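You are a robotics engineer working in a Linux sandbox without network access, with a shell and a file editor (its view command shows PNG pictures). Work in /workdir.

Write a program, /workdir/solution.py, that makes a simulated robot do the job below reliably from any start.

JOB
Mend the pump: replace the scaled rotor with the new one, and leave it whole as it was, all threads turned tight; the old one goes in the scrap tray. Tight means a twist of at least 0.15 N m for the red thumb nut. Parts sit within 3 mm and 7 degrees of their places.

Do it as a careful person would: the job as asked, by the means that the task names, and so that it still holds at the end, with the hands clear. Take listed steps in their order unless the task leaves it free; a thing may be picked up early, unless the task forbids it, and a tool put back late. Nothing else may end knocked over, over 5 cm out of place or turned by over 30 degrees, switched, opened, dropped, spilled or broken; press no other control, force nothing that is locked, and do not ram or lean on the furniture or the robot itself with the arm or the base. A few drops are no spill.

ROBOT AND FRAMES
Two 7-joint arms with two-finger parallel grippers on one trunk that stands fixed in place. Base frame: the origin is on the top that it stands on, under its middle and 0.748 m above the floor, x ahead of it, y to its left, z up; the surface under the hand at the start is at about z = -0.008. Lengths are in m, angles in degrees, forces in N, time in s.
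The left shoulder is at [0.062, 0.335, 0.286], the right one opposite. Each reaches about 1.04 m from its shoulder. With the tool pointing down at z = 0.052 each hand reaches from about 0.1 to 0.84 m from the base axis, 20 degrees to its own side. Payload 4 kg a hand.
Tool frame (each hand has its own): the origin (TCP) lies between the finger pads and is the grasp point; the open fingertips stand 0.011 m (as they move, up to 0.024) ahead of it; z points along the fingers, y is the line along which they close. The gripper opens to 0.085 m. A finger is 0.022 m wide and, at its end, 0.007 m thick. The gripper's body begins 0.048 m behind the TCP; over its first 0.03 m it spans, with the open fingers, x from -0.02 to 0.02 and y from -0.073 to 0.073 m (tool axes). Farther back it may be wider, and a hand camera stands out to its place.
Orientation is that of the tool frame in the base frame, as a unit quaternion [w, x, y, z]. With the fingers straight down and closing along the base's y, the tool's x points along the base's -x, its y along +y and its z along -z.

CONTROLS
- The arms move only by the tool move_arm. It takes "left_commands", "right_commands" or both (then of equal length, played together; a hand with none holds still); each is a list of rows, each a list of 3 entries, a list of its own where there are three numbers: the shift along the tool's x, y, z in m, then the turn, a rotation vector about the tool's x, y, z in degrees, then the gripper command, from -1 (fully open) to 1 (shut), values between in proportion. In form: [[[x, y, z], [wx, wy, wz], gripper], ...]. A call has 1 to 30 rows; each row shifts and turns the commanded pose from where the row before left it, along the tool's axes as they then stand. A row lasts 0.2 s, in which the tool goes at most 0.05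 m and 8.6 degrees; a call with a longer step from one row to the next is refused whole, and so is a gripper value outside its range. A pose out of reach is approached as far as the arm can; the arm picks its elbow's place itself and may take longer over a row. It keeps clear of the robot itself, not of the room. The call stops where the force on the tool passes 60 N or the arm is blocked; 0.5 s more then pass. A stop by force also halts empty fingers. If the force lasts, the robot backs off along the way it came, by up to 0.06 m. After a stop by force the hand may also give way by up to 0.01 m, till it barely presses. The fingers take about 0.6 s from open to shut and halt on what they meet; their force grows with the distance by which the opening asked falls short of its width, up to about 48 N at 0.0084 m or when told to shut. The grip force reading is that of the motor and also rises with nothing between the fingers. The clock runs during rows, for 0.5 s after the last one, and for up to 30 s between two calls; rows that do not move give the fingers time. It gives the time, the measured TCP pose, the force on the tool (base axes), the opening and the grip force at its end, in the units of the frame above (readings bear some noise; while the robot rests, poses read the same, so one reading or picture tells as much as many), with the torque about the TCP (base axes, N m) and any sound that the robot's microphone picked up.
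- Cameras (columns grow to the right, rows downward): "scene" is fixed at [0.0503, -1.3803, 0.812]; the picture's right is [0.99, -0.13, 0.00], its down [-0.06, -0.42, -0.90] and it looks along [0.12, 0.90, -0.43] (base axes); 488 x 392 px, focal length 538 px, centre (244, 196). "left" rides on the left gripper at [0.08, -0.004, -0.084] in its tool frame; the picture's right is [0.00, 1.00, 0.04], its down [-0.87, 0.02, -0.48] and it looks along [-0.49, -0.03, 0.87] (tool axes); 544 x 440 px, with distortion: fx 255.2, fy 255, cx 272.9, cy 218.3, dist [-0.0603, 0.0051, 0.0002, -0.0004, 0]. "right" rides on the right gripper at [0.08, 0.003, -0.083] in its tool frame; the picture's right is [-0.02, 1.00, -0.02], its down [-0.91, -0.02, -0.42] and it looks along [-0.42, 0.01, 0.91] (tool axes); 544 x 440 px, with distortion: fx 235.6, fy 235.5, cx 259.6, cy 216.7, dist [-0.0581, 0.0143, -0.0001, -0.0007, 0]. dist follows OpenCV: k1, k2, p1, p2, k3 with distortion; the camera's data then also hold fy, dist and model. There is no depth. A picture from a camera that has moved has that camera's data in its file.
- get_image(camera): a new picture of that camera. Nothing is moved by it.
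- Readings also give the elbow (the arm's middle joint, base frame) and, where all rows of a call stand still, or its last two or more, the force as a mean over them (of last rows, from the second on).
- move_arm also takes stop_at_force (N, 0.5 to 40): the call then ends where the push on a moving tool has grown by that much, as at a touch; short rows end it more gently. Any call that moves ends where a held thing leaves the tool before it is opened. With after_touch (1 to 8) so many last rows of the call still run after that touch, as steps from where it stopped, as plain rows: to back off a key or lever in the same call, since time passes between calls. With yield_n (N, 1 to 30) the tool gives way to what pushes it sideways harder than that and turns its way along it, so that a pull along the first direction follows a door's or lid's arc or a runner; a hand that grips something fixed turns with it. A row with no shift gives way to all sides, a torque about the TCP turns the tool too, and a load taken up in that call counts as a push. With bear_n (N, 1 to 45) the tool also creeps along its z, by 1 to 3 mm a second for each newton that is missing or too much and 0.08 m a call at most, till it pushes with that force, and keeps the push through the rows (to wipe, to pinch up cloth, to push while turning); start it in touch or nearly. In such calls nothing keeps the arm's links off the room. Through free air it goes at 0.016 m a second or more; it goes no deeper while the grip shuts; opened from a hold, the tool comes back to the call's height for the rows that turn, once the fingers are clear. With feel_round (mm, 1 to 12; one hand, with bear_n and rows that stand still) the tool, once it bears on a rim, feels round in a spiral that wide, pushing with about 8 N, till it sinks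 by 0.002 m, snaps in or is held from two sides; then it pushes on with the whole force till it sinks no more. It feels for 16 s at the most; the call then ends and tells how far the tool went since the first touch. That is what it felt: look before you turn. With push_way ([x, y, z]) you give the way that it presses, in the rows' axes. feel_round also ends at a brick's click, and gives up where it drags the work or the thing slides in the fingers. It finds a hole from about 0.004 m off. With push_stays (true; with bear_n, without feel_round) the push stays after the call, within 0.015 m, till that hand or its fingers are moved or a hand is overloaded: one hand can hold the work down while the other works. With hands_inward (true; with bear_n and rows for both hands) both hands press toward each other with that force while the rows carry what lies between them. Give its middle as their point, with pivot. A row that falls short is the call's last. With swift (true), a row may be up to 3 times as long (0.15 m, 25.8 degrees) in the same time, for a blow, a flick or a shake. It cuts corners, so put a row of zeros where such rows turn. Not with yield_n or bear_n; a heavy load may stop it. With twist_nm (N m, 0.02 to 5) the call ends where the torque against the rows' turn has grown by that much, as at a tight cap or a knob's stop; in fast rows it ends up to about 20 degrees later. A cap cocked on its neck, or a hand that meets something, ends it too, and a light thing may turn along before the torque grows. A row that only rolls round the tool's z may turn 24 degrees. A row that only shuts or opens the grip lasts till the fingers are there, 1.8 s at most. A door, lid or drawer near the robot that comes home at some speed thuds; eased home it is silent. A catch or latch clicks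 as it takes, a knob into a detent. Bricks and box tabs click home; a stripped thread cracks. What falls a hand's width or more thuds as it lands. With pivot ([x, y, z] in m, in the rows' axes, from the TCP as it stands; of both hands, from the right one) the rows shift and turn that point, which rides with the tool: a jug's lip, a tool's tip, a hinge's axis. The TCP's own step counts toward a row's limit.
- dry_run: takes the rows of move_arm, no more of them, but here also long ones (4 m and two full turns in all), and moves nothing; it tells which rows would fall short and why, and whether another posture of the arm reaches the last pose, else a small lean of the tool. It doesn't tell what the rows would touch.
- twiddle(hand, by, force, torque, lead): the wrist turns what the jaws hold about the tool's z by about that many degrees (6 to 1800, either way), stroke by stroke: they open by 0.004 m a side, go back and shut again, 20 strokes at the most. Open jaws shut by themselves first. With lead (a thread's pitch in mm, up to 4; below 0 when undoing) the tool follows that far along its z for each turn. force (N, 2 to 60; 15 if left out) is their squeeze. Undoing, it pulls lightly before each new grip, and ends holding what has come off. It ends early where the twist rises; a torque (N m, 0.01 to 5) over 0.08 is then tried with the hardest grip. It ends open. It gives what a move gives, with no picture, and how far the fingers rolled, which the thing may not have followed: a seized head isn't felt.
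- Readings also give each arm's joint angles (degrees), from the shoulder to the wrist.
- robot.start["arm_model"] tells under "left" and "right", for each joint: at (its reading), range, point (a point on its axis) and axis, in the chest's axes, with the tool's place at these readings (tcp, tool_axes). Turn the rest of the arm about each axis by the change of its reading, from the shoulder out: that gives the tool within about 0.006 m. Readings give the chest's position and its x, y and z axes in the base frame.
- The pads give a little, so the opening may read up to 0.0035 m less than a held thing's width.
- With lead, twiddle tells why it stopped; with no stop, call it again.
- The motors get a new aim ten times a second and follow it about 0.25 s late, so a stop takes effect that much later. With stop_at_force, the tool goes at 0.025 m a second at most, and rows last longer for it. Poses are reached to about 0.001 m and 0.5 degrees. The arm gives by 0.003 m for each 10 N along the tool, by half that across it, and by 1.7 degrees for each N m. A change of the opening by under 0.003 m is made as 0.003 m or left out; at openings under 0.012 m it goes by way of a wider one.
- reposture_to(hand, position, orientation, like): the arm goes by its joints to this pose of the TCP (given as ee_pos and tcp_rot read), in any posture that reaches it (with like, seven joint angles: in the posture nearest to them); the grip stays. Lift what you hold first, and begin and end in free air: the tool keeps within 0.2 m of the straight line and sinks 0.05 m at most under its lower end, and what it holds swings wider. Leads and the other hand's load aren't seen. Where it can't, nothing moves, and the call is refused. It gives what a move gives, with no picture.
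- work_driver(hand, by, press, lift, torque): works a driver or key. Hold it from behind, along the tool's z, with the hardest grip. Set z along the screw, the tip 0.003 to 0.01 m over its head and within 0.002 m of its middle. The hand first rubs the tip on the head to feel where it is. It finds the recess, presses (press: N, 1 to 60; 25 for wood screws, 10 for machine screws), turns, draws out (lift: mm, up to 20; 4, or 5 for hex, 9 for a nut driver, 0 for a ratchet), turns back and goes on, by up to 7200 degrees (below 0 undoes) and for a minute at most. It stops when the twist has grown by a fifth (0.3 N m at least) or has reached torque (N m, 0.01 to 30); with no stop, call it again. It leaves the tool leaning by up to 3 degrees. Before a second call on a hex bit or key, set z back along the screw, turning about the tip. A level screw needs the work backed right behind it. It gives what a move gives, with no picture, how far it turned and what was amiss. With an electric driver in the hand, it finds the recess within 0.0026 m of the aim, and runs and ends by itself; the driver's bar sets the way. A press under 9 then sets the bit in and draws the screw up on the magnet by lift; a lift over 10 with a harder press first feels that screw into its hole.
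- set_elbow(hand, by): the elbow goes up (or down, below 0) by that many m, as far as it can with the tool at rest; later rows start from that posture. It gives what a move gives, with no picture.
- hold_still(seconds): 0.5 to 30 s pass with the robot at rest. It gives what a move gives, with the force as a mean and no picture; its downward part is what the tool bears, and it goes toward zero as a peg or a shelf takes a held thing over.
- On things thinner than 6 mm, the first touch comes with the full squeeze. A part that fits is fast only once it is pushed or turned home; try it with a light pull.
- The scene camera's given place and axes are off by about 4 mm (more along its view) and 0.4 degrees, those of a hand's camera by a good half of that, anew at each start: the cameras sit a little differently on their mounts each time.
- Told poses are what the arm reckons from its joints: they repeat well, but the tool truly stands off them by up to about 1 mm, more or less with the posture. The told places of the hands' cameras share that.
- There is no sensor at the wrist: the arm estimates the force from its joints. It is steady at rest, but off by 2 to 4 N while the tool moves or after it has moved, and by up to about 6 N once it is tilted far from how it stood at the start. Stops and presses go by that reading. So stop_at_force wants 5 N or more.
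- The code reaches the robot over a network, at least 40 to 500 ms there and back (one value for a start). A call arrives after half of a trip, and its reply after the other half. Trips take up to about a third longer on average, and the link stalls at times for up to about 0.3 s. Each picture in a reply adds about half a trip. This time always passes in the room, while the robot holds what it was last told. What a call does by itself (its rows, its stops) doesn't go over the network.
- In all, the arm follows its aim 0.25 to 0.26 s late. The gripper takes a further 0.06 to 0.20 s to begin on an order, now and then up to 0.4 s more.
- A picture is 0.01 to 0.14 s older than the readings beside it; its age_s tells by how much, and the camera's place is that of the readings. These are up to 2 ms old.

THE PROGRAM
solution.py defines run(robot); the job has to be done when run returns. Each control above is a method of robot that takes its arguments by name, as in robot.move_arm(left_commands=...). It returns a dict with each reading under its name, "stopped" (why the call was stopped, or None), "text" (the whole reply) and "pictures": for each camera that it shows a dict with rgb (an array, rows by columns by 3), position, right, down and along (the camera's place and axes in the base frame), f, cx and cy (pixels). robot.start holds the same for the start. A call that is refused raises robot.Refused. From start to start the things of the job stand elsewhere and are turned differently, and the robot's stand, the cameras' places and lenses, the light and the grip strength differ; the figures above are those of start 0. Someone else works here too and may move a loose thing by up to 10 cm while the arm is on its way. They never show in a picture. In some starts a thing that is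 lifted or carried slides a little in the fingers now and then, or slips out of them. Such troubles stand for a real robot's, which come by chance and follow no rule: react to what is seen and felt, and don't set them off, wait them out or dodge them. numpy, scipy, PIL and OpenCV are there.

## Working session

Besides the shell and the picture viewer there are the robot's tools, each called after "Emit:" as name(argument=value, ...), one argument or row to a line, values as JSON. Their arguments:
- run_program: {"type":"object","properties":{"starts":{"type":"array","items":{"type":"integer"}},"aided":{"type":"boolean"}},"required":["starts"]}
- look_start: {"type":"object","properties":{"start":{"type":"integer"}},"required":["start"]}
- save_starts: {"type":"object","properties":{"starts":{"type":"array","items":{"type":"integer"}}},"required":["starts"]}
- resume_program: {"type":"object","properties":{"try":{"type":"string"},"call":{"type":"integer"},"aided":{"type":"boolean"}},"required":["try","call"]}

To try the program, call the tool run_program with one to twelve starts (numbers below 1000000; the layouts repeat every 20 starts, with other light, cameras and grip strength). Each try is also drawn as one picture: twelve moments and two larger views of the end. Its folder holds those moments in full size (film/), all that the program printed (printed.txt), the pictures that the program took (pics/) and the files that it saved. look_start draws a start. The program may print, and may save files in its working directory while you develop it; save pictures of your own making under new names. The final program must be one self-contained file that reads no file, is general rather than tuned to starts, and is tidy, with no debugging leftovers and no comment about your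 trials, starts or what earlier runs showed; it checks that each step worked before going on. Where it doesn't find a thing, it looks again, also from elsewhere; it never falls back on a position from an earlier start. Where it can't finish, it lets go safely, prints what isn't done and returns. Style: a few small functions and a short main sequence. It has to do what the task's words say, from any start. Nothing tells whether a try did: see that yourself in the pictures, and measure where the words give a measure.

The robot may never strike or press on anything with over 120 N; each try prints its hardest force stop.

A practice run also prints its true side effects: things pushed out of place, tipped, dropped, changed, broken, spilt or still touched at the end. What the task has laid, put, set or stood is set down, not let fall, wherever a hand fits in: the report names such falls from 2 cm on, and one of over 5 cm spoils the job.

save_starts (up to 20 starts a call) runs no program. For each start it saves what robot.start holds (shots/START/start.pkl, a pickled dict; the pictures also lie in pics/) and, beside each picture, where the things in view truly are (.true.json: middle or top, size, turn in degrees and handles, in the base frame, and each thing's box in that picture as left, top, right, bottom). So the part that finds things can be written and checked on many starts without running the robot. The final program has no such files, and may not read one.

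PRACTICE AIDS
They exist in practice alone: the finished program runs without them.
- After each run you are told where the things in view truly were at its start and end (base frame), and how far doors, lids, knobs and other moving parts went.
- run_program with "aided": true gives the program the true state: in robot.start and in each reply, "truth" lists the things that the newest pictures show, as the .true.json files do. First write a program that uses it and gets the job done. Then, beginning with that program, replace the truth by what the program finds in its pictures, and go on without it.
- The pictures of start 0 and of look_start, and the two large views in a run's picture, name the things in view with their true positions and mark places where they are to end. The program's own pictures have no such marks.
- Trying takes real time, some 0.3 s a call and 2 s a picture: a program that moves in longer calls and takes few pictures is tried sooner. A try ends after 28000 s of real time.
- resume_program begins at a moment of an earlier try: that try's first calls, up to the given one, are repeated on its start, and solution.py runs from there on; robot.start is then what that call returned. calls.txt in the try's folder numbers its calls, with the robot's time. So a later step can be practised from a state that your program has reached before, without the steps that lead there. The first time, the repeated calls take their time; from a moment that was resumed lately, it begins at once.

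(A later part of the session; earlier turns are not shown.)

```bash
cd /workdir && sed -n 1,300p src/e_job.py
```

```text
# ---------------------------------------------------------------- getting to know the pump

LOOKOUTS = [(0.5, -0.02, 115), (0.25, -0.08, 105), (0.28, 0.1, 125), (0.3, 0.15, 30), (0.45, 0.0, -60),
            (0.55, -0.2, 30), (0.25, -0.2, 0), (0.3, -0.3, -100), (0.5, -0.3, -60)]    # x, y and the wrist's twist


def find_pump(hand):
    """Looks over the table from one place after another. Gives the strainer's rough pose and the views."""
    views = []
    hand.go(at_height(hand.pose, 0.36))
    for *place, twist in LOOKOUTS:
        hand.go(*hand.swing(hand.over(place, 0.35, twist)))
        views.append(hand.look())
        if len(views) > 2 and (strainer := spot_strainer(views)) is not None:
            return strainer, views
    raise Trouble("the pump was not found")


def touch_top(hand, top, facing):
    """Feels by how much a surface lies above where it was seen. Also gives a view from close by."""
    hand.opening = 0.02
    touch = raised(pointing_down(top, facing), fingertip(hand.opening))
    hand.go(*hand.swing(raised(touch, 0.045)), raised(touch, 0.02))
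    view = hand.look()
    if not hand.lower(raised(touch, -0.02)):
        raise Trouble("the pump was not felt where it was seen")
    rise = hand.pose[2, 3] - touch[2, 3]
    hand.go(raised(touch, 0.04))
    return rise, view


def measure_pump(hand, strainer, views):
    """Looks at the strainer from all sides and touches its top, which also trues up the camera.

    Gives the pose of the pump's foot and the pump's size against the nominal one.
    """
    mount = 0.0015, 0.0015, 0.004, 0.3, 0.3, 0.3
    for height, twist in ((0.27, 120), (0.27, 0), (0.27, -120), (0.12, -90), (0.12, 0), (0.12, 90)):
        hand.go(*hand.swing(hand.over(strainer[:3, 3], strainer[2, 3] + height, twist)))
        views.append(hand.look())
    strainer = fit(STRAINER.shape, strainer, views[-6:], (0.01, 0.01, 0.01, 0, 0, 5, 0.05), (10, 6, 4, 2, 1.5), mount)
    top = carried(strainer, [0, 0, STRAINER.shape[0].top])
    facing = hand.outward(top) + wrapped(heading(strainer) - hand.outward(top), 180)
    rise, close = touch_top(hand, top, facing)
    hand.camera.error = np.zeros(6)
    strainer = fit(STRAINER.shape, raised(strainer, rise), views[-6:] + [close],
                   (0.003, 0.003, 0.0001, 0, 0, 2, 0.02), (12, 8, 5, 3, 2, 1.5), mount)
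    size = norm(strainer[:, 0])
    note('pump', strainer[:3, 3], size, rise, hand.camera.error, likeness(STRAINER, strainer, close))
    foot = strainer[:3, 3] - [0, 0, STRAINER.seat[2, 3] * size]
    return frame(foot, facing + wrapped(heading(strainer) - facing, 180)), size


# ---------------------------------------------------------------- threads

STROKE = 90     # in a wider stroke the fingers would rub on the cover's boss
TIGHT = 0.2     # N m, with a margin over what the job asks


def wind_back(hand, nut, way):
    """Rolls the open hand back for a new stroke that way (1 tightens) and grips the nut again."""
    stopped = hand.roll(wrapped(heading(hand.pose) - heading(nut.seat), 180) - way * STROKE / 2)
    if stopped or norm((hand.pose - nut.pose)[:2, 3]) > 0.0035:
        raise Trouble("the hand got off the middle of a thumb nut")
    hand.jaws(nut.width - nut.squeeze)


def loosen_grip(hand, nut):
    """Opens the fingers just clear of the nut, and tells what twist they put on it until then."""
    gripping = hand.torque
    hand.jaws(nut.width + 0.0065)
    return gripping - hand.torque


def comes_off(hand):
    """Whether the hand follows a light pull upward. If not, it eases back."""
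    before = hand.pose[2, 3]
    for pull in 0.003, 0.006:
        hand.play([frame((0, 0, -0.003)), frame()])
        if hand.pose[2, 3] - before < 0.65 * pull:
            hand.play([frame((0, 0, pull))])
            return False
    return True


def unscrew(hand, nut):
    """Turns the nut back until it can be lifted."""
    loosen_grip(hand, nut)
    for stroke in range(45):
        wind_back(hand, nut, -1)
        hand.roll(-STROKE, THREAD_PITCH)
        if stroke % 3 == 2 and comes_off(hand):
            return
        loosen_grip(hand, nut)
    raise Trouble("a thumb nut did not come off")


def screw_tight(hand, nut):
    """Turns the nut down until it has borne enough twist, read at rest, three times. Gives that twist."""
    twists = []
    loosen_grip(hand, nut)
    for _ in range(60):
        wind_back(hand, nut, 1)
        hand.roll(STROKE - 8, THREAD_PITCH, twist_nm=0.3)
        hand.roll(8, pace=2, rest=2)
        twists.append(loosen_grip(hand, nut))
        if len(borne := [twist for twist in twists[-7:] if twist > TIGHT]) == 3:
            note('twists', np.round(twists, 2))
            return np.median(borne)
    raise Trouble("a thumb nut did not get tight")


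# ---------------------------------------------------------------- choosing grips, places and ways

class Planner:
    """Weighs poses of the hand against the room on the table and the arm's reach."""

    def __init__(self, hand, worker, table, pump):
        self.hand, self.worker, self.table, self.pump = hand, worker, table, pump
        self.shunned = []    # tool poses at which the hand was blocked

    def strain(self, tools):
        """By how much tool poses are out of reach, shunned, or too far from pointing down."""
        nearness = [0.04 - norm((tools - pose) * [0.04, 0.04, 0.15, 1], axis=(1, 2)) for pose in self.shunned]
        askew = np.maximum(np.abs(tools[:, 2, 1]) - 0.45, tools[:, 2, 2] + 0.3) / 10
        return np.max([self.hand.strain(tools), self.hand.strain(raised(tools, 0.06)), askew, *nearness], axis=0)

    def awkwardness(self, tools, gap, part):
        crowding = self.table.crowding(tools, hand_balls(gap), part)
        return 300 * (crowding ** 2).sum(1) + 2000 * self.strain(tools) + 20 * self.hand.strain(tools, 0.05)

    def way(self, goal):
        """Poses on a way to the goal that bends round what is tall."""
        bends = np.array([0, 0.06, -0.06, 0.12, -0.12])
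        ways = [self.hand.swing(goal, bend) for bend in bends]
        costs = self.awkwardness(np.vstack(ways), self.hand.opening, self.hand.load)
        costs = np.split(costs, np.cumsum([len(way) for way in ways]))
        return ways[np.argmin([cost.max() + cost.mean() + abs(bend) for cost, bend in zip(costs, bends)])]

    def effort(self, tools, width, part):
        """The awkwardness of taking or putting at these poses, with that of a leaning hand."""
        return self.awkwardness(tools, width + FINGER_ROOM, part) + np.interp(tilt(tools), [90, 135, 180], [12, 4.5, 0])

    def choices(self, part, from_above):
        """The grasps, and the turns of them about the part's axis, that are open to the hand."""
        if self.hand.load:
            return [(inv(self.hand.held), self.hand.gap)], part.spins[:1]
        if part.seated:
            return [part.top_grasp], part.spins[:1]
        return [part.top_grasp] if from_above else part.grasps, part.spins

    def plan(self, part, targets, costs=0.0, from_above=False):
        """The least awkward way to bring the part to one of the targets: (grasp, width, target), or None."""
        hand, plans = self.hand, []
        grasps, spins = self.choices(part, from_above)
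        for pose, width in grasps:
            takes, puts = part.pose @ spins @ pose, targets @ pose
            if not hand.load and self.strain(takes).min() > 0.003:
                continue
            taking, putting = self.effort(takes, width, part), self.effort(puts, width, part)
            rolling = np.abs(hand.twist(takes)[:, None] - hand.twist(puts)) + np.abs(hand.twist(puts)) / 3
            total = taking[:, None] + putting + costs + rolling / 1500
            take, put = np.unravel_index(total.argmin(), total.shape)
            if self.strain(np.array([puts[put]] + [takes[take]] * (not hand.load))).max() < 0.003:
                plans.append((total.min(), spins[take] @ pose, width, targets[put] @ inv(spins[take])))
        note('plan', part.name, [(round(float(p[0]), 1), round(180 - tilt(p[1])), round(p[2] * 1e3), round(tilt(p[3]))) for p in sorted(plans, key=lambda p: p[0])[:3]])
        return min(plans, key=lambda plan: plan[0])[1:] if plans else None

    def plan_aside(self, part):
        """A way to a free place, handy for the working hand, with the part as near upright as may be."""
        places = self.table.open_cells(self.pump[:3, 3], 0.36, 0.015)
        offside = np.abs(norm((places - self.worker.shoulder)[:, :2], axis=1) - 0.47) - 0.12
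        offside = np.maximum(offside, 0.08 - self.worker.elbow_room(places)).clip(0)
        remote = norm(places - self.pump[:3, 3], axis=1) + 8 * offside
        turns = [frame(yaw=heading(self.pump) + turn) for turn in range(-135, 181, 45)]
        spots = (np.array([frame(place) for place in places])[:, None] @ turns).reshape(-1, 4, 4)
        targets, costs = [], []
        for upset, (rest, (pose, width)) in enumerate(zip(part.rests[:part.upset + 1], part.grasps)):
            footprint = np.vstack([carried(rest, outline(part.shape))[::6, :2], [0, 0]])
            crowding = self.table.crowding(spots, np.insert(footprint, [2, 2], [0.015, 0.012], axis=1), part).max(1)
            targets.append(spots @ rest)
            costs.append(np.repeat(remote, len(turns)) + 1500 * crowding ** 2 + 15 * upset
                         + self.awkwardness(targets[-1] @ pose, width + FINGER_ROOM, part) / 2)
        return self.plan(part, np.vstack(targets), np.hstack(costs))


# ---------------------------------------------------------------- finding, taking and putting

class Fitter:
    """Works on the parts with one hand. The mate, with the other hand, only fetches what has gone astray."""

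    TRIES = 8

    def __init__(self, planner, mate=None):
        self.hand, self.table, self.planner, self.mate = planner.hand, planner.table, planner, mate
        self.goal = frame()    # the tool pose of the latest taking or putting

    def rise(self, height):
        if self.hand.pose[2, 3] < self.table.z + height - 0.003:
            self.hand.go(at_height(self.hand.pose, self.table.z + height), pace=0.02)

    def travel(self, goal):
        """Goes up, across above everything, and down to the goal."""
        hand = self.hand
        if norm((goal - hand.pose)[:2, 3]) > 0.008 or norm(turn_vector(inv(goal) @ hand.pose)) > 10:
            clear = 0.1 + (np.abs(carried(hand.held, outline(hand.load.shape))[:, 2]).max() if hand.load else 0.03)
            self.rise(clear)
            hand.go(*self.planner.way(at_height(goal, max(self.table.z + clear, goal[2, 3]))))
        if distance(goal, hand.pose) > 0.002:
            hand.go(goal, pace=0.02)

    def limber_up(self):
        if self.hand.contorted:
            with suppress(Blocked):
                self.hand.park()

    def look_down(self, place, height, twist):
        self.limber_up()
        self.travel(self.hand.over(place, self.table.z + height, twist))
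        view = self.hand.look()
        self.table.add(view)
        return view

    def sees(self, part, view, lifts=(0,)):
        """Whether the view shows the part about where it was, or that much higher. Notes its exact pose if so."""
        slack = (0.0007, 0.0007, 0.002, 0, 0, 0, 0) if part.seated and part.thread else (0.002, 0.002, 0, 0, 0, 4, 0)
        yaws = (0, 20, -20) if part.symmetry == 60 and not part.upset else (0,)
        starts = [part.pose @ frame((0, 0, lift), yaw) for lift in lifts for yaw in yaws]
        score, pose = best_fit(part, starts, view, slack, 0.3 if part.seated else 0.7)
        note('sees', part.name, round(score, 2), ((pose - part.pose)[:3, 3] * 1e3).round(1), part=part, pose=pose)
        if score < 0.7 * part.least:
            return False
        part.pose, part.fallen = pose, False
        return True

    def find(self, part):
        """Looks for a part where it was, then in and on its seat, and then searches for it."""
        last = part.pose
        if not part.fallen and self.sees(part, self.look_down(last[:3, 3], 0.17, 0)):
            return
        if part.seat is not None and norm((last - part.seat)[:2, 3]) < 0.06:
            part.pose = part.seat
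            if self.sees(part, self.look_down(part.seat[:3, 3], 0.17, 0), (0, part.thread, part.entry)):
                return
        part.pose = last
        self.search(part, last[:2, 3])

    def sightings(self, part, near):
        """Yields what looks like the part: round about a place, also on top of things, and then all over the table."""
        step = 0.0025 if part.symmetry < 180 else 0.004
        views = [self.look_down(near, 0.24, twist) for twist in (-110, 0, 110)]
        yield from locate(part, views, self.table.open_cells(near, 0.3, step), part.rests)
        yield from locate(part, views, self.table.open_cells(near, 0.14, step), [], part.perches)
        for *place, twist in np.multiply(LOOKOUTS, [1, self.hand.mirror, self.hand.mirror]):
            views.append(self.look_down(place, 0.28, twist))
            yield from locate(part, views[-3:], self.table.open_cells(MIDDLE, 0.55, step), part.rests)

    def search(self, part, near):
        wrong = [carried(other.pose, other.centre) for other in self.table.others(part) if other.width]
        part.strayed = True
        for _, pose in self.sightings(part, near):
            place = carried(pose, part.centre)
            if norm(np.subtract(wrong, place), axis=1).min() > 0.014:
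                with suppress(Blocked):
                    if self.inspect(part, pose):
                        return
                wrong.append(place)
        raise Astray(f"the {part.name} was not found")

    def inspect(self, part, pose):
        """Whether close views from three sides show the part about there. Notes its exact pose if so."""
        place = carried(pose, part.centre)
        views = [self.look_down(place, place[2] - self.table.z + 0.14, twist) for twist in (90, 0, -90)]
        sighted = inv(frame((*place[:2], self.table.z))) @ pose
        found = locate(part, views, self.table.open_cells(place, 0.024, 0.002), part.rests, [sighted, *part.perches])
        if found and found[0][0] > part.least:
            part.pose, part.fallen = found[0][1], False
            return True
        return False

    def reach_for(self, part, pose, width):
        """Brings the open fingers round the part, watching on the way that it stays where it was."""
        hand, planned = self.hand, part.pose
        self.limber_up()
        hand.opening, self.goal = min(FULL_GAP, width + FINGER_ROOM), part.pose @ pose
        for height in 0.075, 0.028:
            self.travel(raised(part.pose @ pose, height))
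            if not self.sees(part, hand.look()) or norm((part.pose - planned) * [0.03, 0.03, 0.03, 1]) > 0.008:
                raise Trouble(f"the {part.name} is not where it was")
        if hand.lower(raised(part.pose @ pose, 0.02), part.pose @ pose, force=8):
            raise Blocked(f"the fingers met something beside the {part.name}")

    def grip(self, part, width):
        hand = self.hand
        hand.jaws(max(0.0, width - part.squeeze))
        if abs(hand.gap - width) > 0.0045:
            hand.jaws(width + FINGER_ROOM)
            raise Trouble(f"the fingers missed the {part.name}")
```

```bash
cd /workdir && sed -n 301,700p src/e_job.py
```

```text
        hand.load, hand.held = part, inv(hand.pose) @ part.pose

    def sees_load(self, slack=(0.0007, 0.0005, 0.003, 0, 1, 1, 0), slides=(0, -0.005, 0.005, -0.01, 0.01, 0.015, 0.02)):
        """Whether the load shows between the fingers, if slid by that much. Notes how it lies there if so."""
        hand, part = self.hand, self.hand.load
        starts = [raised(hand.pose @ hand.held, slide) for slide in slides]
        if part.symmetry == 180:
            starts += [starts[0] @ frame(yaw=yaw) for yaw in (4, -4, 8, -8)]
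        score, pose = best_fit(part, starts, hand.look(), slack, 0.8)
        note('hold', part.name, round(score, 2), ((inv(hand.pose) @ pose - hand.held)[:3, 3] * 1e3).round(1), round(tilt(pose), 1), part=part, pose=pose)
        if score < 0.4 * part.least:
            return False
        hand.held = inv(hand.pose) @ pose
        return True

    def take(self, part, pose, width):
        hand = self.hand
        self.reach_for(part, pose, width)
        self.grip(part, width)
        self.sees_load((0.001, 0.001, 0, 0, 0, 2, 0), (0,))
        if part.seated and part.thread:
            unscrew(hand, part)
        hand.go(raised(hand.pose, part.entry if part.seated else 0.012), pace=0.005)
        seen = part.soft and self.sees_load(slides=(0, -0.006, -0.012))
        if seen and distance(hand.pose @ hand.held, part.pose) < 0.005:
            hand.load = None
            hand.jaws(width + FINGER_ROOM)
            raise Blocked(f"the {part.name} did not come along")

    def settle(self, target, entry):
        """Lowers the load till it bears, feeling for the way in if need be. Tells whether it got down to the target."""
        hand, goal = self.hand, target @ inv(self.hand.held)
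        touched = (hand.lower(raised(goal, entry + 0.006))
                   or hand.lower(raised(goal, entry + 0.002), raised(goal, -0.008)))
        note('put', hand.load.name, touched, ((hand.pose - goal)[:3, 3] * 1e3).round(1))
        if hand.pose[2, 3] > goal[2, 3] + 0.004:
            if entry:
                hand.play([frame()] * 5, bear_n=8, feel_round=3)
            touched = hand.lower(raised(hand.pose, 0.004), at_height(hand.pose, goal[2, 3] - 0.008), force=10)
            note('FELT', hand.load.name, touched, ((hand.pose - goal)[:3, 3] * 1e3).round(1))
        if hand.load.soft:    # it may have slid up in the light grip, so that the fingertips touch first
            return self.sees_load() and (hand.pose @ hand.held - target)[2, 3] < (0.012 if entry else 0.019)
        return touched and hand.pose[2, 3] < goal[2, 3] + (0.004 if entry else 0.007)

    def put(self, target, entry=0.0):
        """Sets the load down at the target, lets go and sees that it stays there."""
        hand, part, self.goal = self.hand, self.hand.load, target @ inv(self.hand.held)
        self.travel(raised(self.goal, entry + 0.018))
        if not self.sees_load():
            raise Trouble(f"the {part.name} is not in the fingers as it was")
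        if not self.settle(target, entry):
            raise Blocked(f"the {part.name} did not come to rest in its place")
        part.pose, hand.load = frame((hand.pose @ hand.held - target)[:3, 3] * [1, 1, 0]) @ target, None
        hand.jaws(hand.gap + 0.016)
        hand.go(raised(hand.pose, 0.05), pace=0.015)
        if not self.sees(part, hand.look()):
            raise Trouble(f"the {part.name} did not stay in its place")

    def carry(self, part, plan, entry=0.0):
        if plan is None:
            raise Astray(f"the arm cannot reach with the {part.name}")
        pose, width, target = plan
        if not self.hand.load:
            self.take(part, pose, width)
        self.put(target, entry)

    def free_hand(self):
        """Lifts the hand, and sets down in a free place what it still holds."""
        hand, part = self.hand, self.hand.load
        self.rise(0.15)
        if part:
            part.fallen = not (self.sees_load() or hand.gap > hand.opening + 0.004)
            part.pose = hand.pose @ hand.held
            if not part.fallen:
                self.carry(part, self.planner.plan_aside(part))
            hand.load = None
            self.rise(0.15)
        hand.jaws(FULL_GAP)

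    def withdraw(self):
        """Leaves the hand empty and clear of everything."""
        for _ in range(self.TRIES):
            with suppress(Trouble):
                self.free_hand()
                return self.hand.park()
        print(f"The {self.hand.side} hand could not be withdrawn.")

    def fetch(self, part):
        try:
            self.find(part)
            self.set_aside(part)
        finally:
            self.withdraw()

    def recover(self, part, trouble):
        """Frees the hand and finds the part anew. Away from the seat, a pose that failed is not tried again."""
        failed, before = [self.goal] if norm((self.goal - part.seat)[:2, 3]) > 0.01 else [], part.pose
        if isinstance(trouble, Blocked):
            self.planner.shunned += failed
        self.free_hand()
        if isinstance(trouble, Astray):
            self.hand.park()
            self.mate.fetch(part)
        self.find(part)
        if distance(before, part.pose) < 0.005:
            self.planner.shunned += failed

    def persist(self, step, part, *more):
        """Tries a step again and again where it fails."""
        self.planner.shunned.clear()
        troubles = []
        while len(troubles) < self.TRIES:
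            try:
                if troubles:
                    print(f"Trying again, as {troubles[-1]}.")
                    self.recover(part, troubles[-1])
                return step(part, *more)
            except Trouble as trouble:
                note('TROUBLE', trouble)
                troubles.append(trouble)
        raise troubles[-1]

    # ------------------------------------------------------------ the steps of the job

    def set_aside(self, part):
        """Stands the part in a free place. From one that has fallen over, that can take several grips."""
        for _ in range(3):
            self.carry(part, self.planner.plan_aside(part))
            if not part.upset:
                return

    def bring(self, part, planning, entry=0.0):
        """Carries the part as planned, by way of better places while no single grip will do."""
        for _ in range(3):
            if (plan := planning()) is not None:
                break
            self.set_aside(part)
        self.carry(part, plan, entry)

    def scrap(self, part, tray):
        def planning():
            spots = np.array([tray.pose @ frame((0, 0, TRAY_FLOOR), yaw) for yaw in range(0, 360, 15)])
            return self.planner.plan(part, spots @ part.rests[part.upset])

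        def scrapped():
            self.find(tray)
            middle = carried(inv(tray.pose) @ part.pose, outline(part.shape)).mean(0)
            return (np.abs(middle[:2]) < tray.shape[0].core).all()

        if not scrapped():
            self.bring(part, planning)
            if not scrapped():
                raise Trouble(f"the {part.name} is not in the {tray.name}")

    def put_in(self, part):
        def planning():
            seats = raised(part.seat, part.thread) @ part.spins
            turned = 1 - np.eye(len(seats))
            return None if tilt(part.pose) > 0.5 else self.planner.plan(part, seats, 20 * turned, from_above=True)

        if not part.seated:
            self.bring(part, planning, part.entry)
        if not part.seated:
            raise Trouble(f"the {part.name} is not in its seat")

    def put_on(self, part, base):
        """Puts a part on the middle of another one, which has some play in its own seat."""
        if not part.seated:
            self.travel(raised(part.seat @ part.top_grasp[0], 0.045))
            if not self.sees(base, self.hand.look()):
                raise Trouble(f"the {base.name} is not in its seat")
            part.seat[:2, 3] = base.pose[:2, 3]
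        self.put_in(part)

    def screw_on(self, nut):
        self.put_in(nut)
        self.hand.opening = nut.width + 0.012
        self.travel(frame(nut.pose[:3, 3], heading(nut.seat)) @ nut.top_grasp[0])
        twist = screw_tight(self.hand, nut)
        self.hand.go(raised(self.hand.pose, 0.05), pace=0.015)
        nut.pose = nut.seat
        if not self.sees(nut, self.hand.look()) or distance(nut.pose, nut.seat) > 0.003:
            raise Trouble("a thumb nut is not down on the cover")
        print(f"Thumb nut tight at {twist:.2f} N m.")

    def feel_top(self, part):
        """Sets the fingertips on the middle of the part. Tells whether they found a top there."""
        pose, self.hand.opening = grasp(part.shape[0].top, 0.02, 0)
        touch = min(part.pose @ part.spins @ pose, key=lambda tool: abs(self.hand.twist(tool)))
        self.travel(raised(touch, 0.025))
        return self.hand.lower(raised(touch, -0.012))

    def snap_on(self, part):
        """Puts the part on, open side down, and presses on its top, harder and harder, until it snaps home."""
        hand = self.hand
        if part.strayed and not part.seated:
            if tilt(part.pose) > 0.5:
                self.set_aside(part)
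            if not self.feel_top(part):
                part.pose = part.pose @ frame(2 * part.centre, roll=180)
        self.put_in(part)
        home = part.seat @ grasp(part.shape[0].top, 0.02, 0)[0]
        if not self.feel_top(part):
            raise Trouble(f"the {part.name} was not felt on the pump")
        for _ in range(16):
            if "snap" in hand.text or hand.push > 50:
                break
            hand.play([frame((0, 0, 0.003)), frame(), frame()])
        snapped = "snap" in hand.text or hand.pose[2, 3] < home[2, 3]
        part.pose = raised(part.seat, 0 if snapped else (hand.pose - home)[2, 3])
        note('pressed', snapped, hand.push, ((hand.pose - home)[:3, 3] * 1e3).round(1))
        hand.go(raised(hand.pose, 0.08), pace=0.015)
        if not (snapped and self.sees(part, hand.look())):
            raise Trouble(f"the {part.name} did not snap on")


# ---------------------------------------------------------------- the job

def survey(hand, other):
    """Finds the pump, the new rotor and the tray. Gives a fitter who knows them, and the things themselves."""
    rough, views = find_pump(hand)
    pump, size = measure_pump(hand, rough, views)
    body, *fitted, new = (part.sized(pump, size) for part in (BODY, STRAINER, RING, *NUTS, COVER, OLD_ROTOR, NEW_ROTOR))
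    for part in body, *fitted:
        part.pose = part.seat.copy()
    tray = replace(TRAY)
    table = Table(pump[2, 3], [*hand.posts, hand.shoulder[:2]], [body, *fitted, new, tray])
    for view in views:
        table.add(view)
    fitter = Fitter(Planner(hand, hand, table, pump), Fitter(Planner(other, hand, table, pump)))
    for part in tray, new:
        score, part.pose = next(iter(locate(part, views, table.open_cells(MIDDLE, 0.5, 0.003), [frame()])), (0, None))
        if score < part.least:
            fitter.search(part, pump[:2, 3])
    return fitter, [*fitted, new, tray]


def steps(fitter, things):
    """The steps of the job in their order: what each achieves, its method and the things it works on."""
    strainer, ring, *nuts, cover, old, new, tray = things
    return [*((f"{part.name} off", fitter.set_aside, part) for part in (strainer, ring, *nuts, cover)),
            ("scaled rotor into the scrap tray", fitter.scrap, old, tray),
            ("new rotor into the pump", fitter.put_in, new),
            ("cover on", fitter.put_in, cover),
            *(("thumb nut on and tight", fitter.screw_on, nut) for nut in nuts[::-1]),
            ("filter ring on", fitter.put_on, ring, cover),
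            ("strainer on", fitter.snap_on, strainer)]


def run(robot):
    hand, other = Hand(robot, "right"), Hand(robot, "left")
    fitter, to_do = None, [("the whole repair",)]
    try:
        other.park()
        fitter, things = survey(hand, other)
        to_do = steps(fitter, things)
        while to_do:
            fitter.persist(*to_do[0][1:])
            to_do.pop(0)
    except (Trouble, ValueError) as trouble:
        print(f"Stopped, as {trouble}. Not done:", "; ".join(step[0] for step in to_do))
    if fitter:
        fitter.withdraw()
    note('DONE' if not to_do else 'FAILED', hand.look() and '')
```

```bash
cd /workdir && cat dev/vt.py src/z_dev.py && cat dev/build.py && ls -d */ && ls -d runs/026* 2>/dev/null | head -20
```

```text
import sys,glob; sys.path.insert(0,'/workdir/dev')
from logs import *
for f in sorted(glob.glob('/workdir/src/[a-y]_*.py')): exec(compile(open(f).read(),f,'exec'))
note=lambda *a,**k: None
np.set_printoptions(suppress=True,precision=4,linewidth=200)
RUNS=[d.split('/')[-2] for d in sorted(glob.glob('/workdir/runs/01[12]_*/log.pkl'))]
def cam(me=None):
    c=Camera(); c.error=np.zeros(6) if me is None else me; return c
def V(l,me):
    T=np.eye(4); T[:3,:3]=l['R']; T[:3,3]=l['p']; v=View(me,l['pic'],T,l['gap']); v.raw=l['pic']['rgb']; return v
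def truth(L,name,upto=None):
    for l in (L if upto is None else L[:upto+1][::-1]):
        for t in l['truth'] or []:
            if t['name']==name and 'centre' in t: return t
def tpose(t,s=1): return frame([*t['centre'][:2],t['foot_top_z'][0]],t['yaw'])@np.diag([s,s,s,1])
def overlay(v,shape,pose,size=300,im=None):
    e=v.visible_edges(shape,pose)
    if len(e)==0: return cv2.resize(v.raw,(size,size))
    h,a=v.trace(e,pose); c=(h.real.min()+h.real.max())/2+1j*(h.imag.min()+h.imag.max())/2
    r=max(np.abs((h-c).real).max(),np.abs((h-c).imag).max())*1.2+4; k=size/2/r
    M=np.array([[k,0,size/2-k*c.real],[0,k,size/2-k*c.imag]]); im=cv2.warpAffine(v.raw,M,(size,size),flags=cv2.INTER_CUBIC)
    im=(255*(im/255.)**0.75).astype(np.uint8)
    for p in (h-c)*k+size/2*(1+1j): cv2.circle(im,(int(p.real*16),int(p.imag*16)),20,(0,255,0),-1,cv2.LINE_AA,4)
    return im
def scale_of(p): return norm(p[:3,0])
def overlay2(v,shape,pose,size=300):
    e=v.visible_edges(shape,pose)
    if len(e)==0: return cv2.resize(v.raw,(size,size))
    h,a=v.trace(e,pose); c=(h.real.min()+h.real.max())/2+1j*(h.imag.min()+h.imag.max())/2
    miss,clear=v.edges_near(e,pose,2); ag=(sample(v.grain,h)/a**2).real*np.exp(-miss**2/2)*(clear>0)
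    r=max(np.abs((h-c).real).max(),np.abs((h-c).imag).max())*1.2+4; k=size/2/r
    M=np.array([[k,0,size/2-k*c.real],[0,k,size/2-k*c.imag]]); im=cv2.warpAffine(v.raw,M,(size,size),flags=cv2.INTER_CUBIC)
    im=(255*(im/255.)**0.75).astype(np.uint8)
    for p,g in zip((h-c)*k+size/2*(1+1j),ag): cv2.circle(im,(int(p.real*16),int(p.imag*16)),26,(0,255,0) if g>.35 else (255,0,0) if g<-.15 else (0,0,255),-1,cv2.LINE_AA,4)
    return im

# ---- dev wrapper
import pickle, traceback, time
np.set_printoptions(suppress=True, precision=4, linewidth=250)
_LOG, _OUT, _ST = [], open('out.txt', 'w'), dict(truth=[], n=0, clock=0)
def note(*a, part=None, pose=None, **k):
    x = ''
    if part is not None:
        if _LOG: _LOG[-1].setdefault('fits', []).append((a[0], part.name, pose, [p.sizes for p in part.shape]))
        key = part.name.split()[0 if 'rotor' in part.name else -1]
        c = carried(pose, [0, 0, max(p.top for p in part.shape) / 2])
        ts = sorted([t for t in _ST['truth'] if key in t['name'] and 'centre' in t], key=lambda t: norm(t['centre'] - c))
        if ts: x = 'ERR %s yaw %.0f tilt %s' % (((c - ts[0]['centre']) * 1e3).round(1), wrapped(heading(pose) - ts[0]['yaw'], part.symmetry), ts[0]['tilt'])
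    print('#%d' % _ST['n'], *a, x, file=_OUT, flush=True)
class _Proxy:
    def __init__(s, r): s.r, s.start, s.Refused = r, r.start, r.Refused
    def __getattr__(s, name):
        def call(**k):
            r = getattr(s.r, name)(**k); _ST['n'] += 1
            if name == 'get_image': _ST['truth'] = r.get('truth') or []; _ST['pic'] = r['pictures'][k['camera']]
            elif 'clock' in r:
                _ST['clock'] = r['clock']
                S = k.get('hand') or ('left' if 'left_commands' in k else 'right')
                M = frame(r[S + '_ee_pos']); M[:3, :3] = Rotation.from_quat(np.roll(r[S + '_tcp_rot'], -1)).as_matrix()
                if r['stopped'] or S not in _ST or 'feel_round' in k or 'hand' in k or 'out of reach' in r['text']: _ST[S] = M
                else:
                    for row in k[S + '_commands']: _ST[S] = _ST[S] @ nudge(np.r_[row[0], row[1]])
                ex = [l[:230] for l in r['text'].split('\n') if l and not l.startswith(('left_', 'right_', 'chest', 'clock', 'right joints', 'left joints', 'head pan', 'stops so')) and 'mean' not in l]
                print('    .%d' % _ST['n'], r['clock'], len(k.get(S + '_commands', [])), *(['LEFT'] if S == 'left' else []), *['%s=%s' % i for i in k.items() if 'commands' not in i[0] and i[0] not in ('position', 'orientation')], np.array(r[S + '_ee_pos']), 'lag', ((M - _ST[S])[:3, 3] * 1e3).round(1), 'f', np.array(r[S + '_force']), 'tz', r[S + '_torque'][2], 'gap', r[S + '_finger_gap'], 'q', np.round(r[S + '_joint angles']).astype(int), *(['!!'] + ex if ex else []), file=_OUT, flush=True)
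            return r
        return call
_look = Hand.look
def _logged_look(h):
    v = _look(h); p = _ST['pic']
    _LOG.append(dict(side=h.side, tag=_ST['n'], pic=dict(p, rgb=cv2.imencode('.jpg', p['rgb'], [1, 97])[1]), truth=_ST['truth'], p=h.pose[:3, 3], R=h.pose[:3, :3], gap=h.gap, error=h.camera.error.copy()))
    return v
Hand.look = _logged_look
_run = run
def run(robot):
    t0 = time.process_time()
    try: _run(_Proxy(robot))
    except Exception as e: note('CRASH', traceback.format_exc()); print('CRASH', repr(e))
    finally:
        note('END clock', _ST['clock'], 'cpu', round(time.process_time() - t0), 'pics', len(_LOG)); pickle.dump(_LOG, open('log.pkl', 'wb'))
import glob,sys,re
final=len(sys.argv)>1 and sys.argv[1]=='final'
s=''.join(open(f).read() for f in sorted(glob.glob('/workdir/src/[a-y]_*.py')))
if final: s=''.join(l for l in s.splitlines(True) if not re.match(r'\s*note\(',l))
else: s+=open('/workdir/src/z_dev.py').read()+''.join(open(f).read() for f in sys.argv[1:])
compile(s,'s','exec'); open('/workdir/solution.py','w').write(s); print(len(s.splitlines()),'lines')
dev/
pics/
runs/
shots/
src/
start0/
runs/026_start50
runs/026_start52
runs/026_start53
runs/026_start54
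runs/026_start55
runs/026_start56
runs/026_start58
runs/026_start59
runs/026_start62
runs/026_start64
runs/026_start67
runs/026_start71
```

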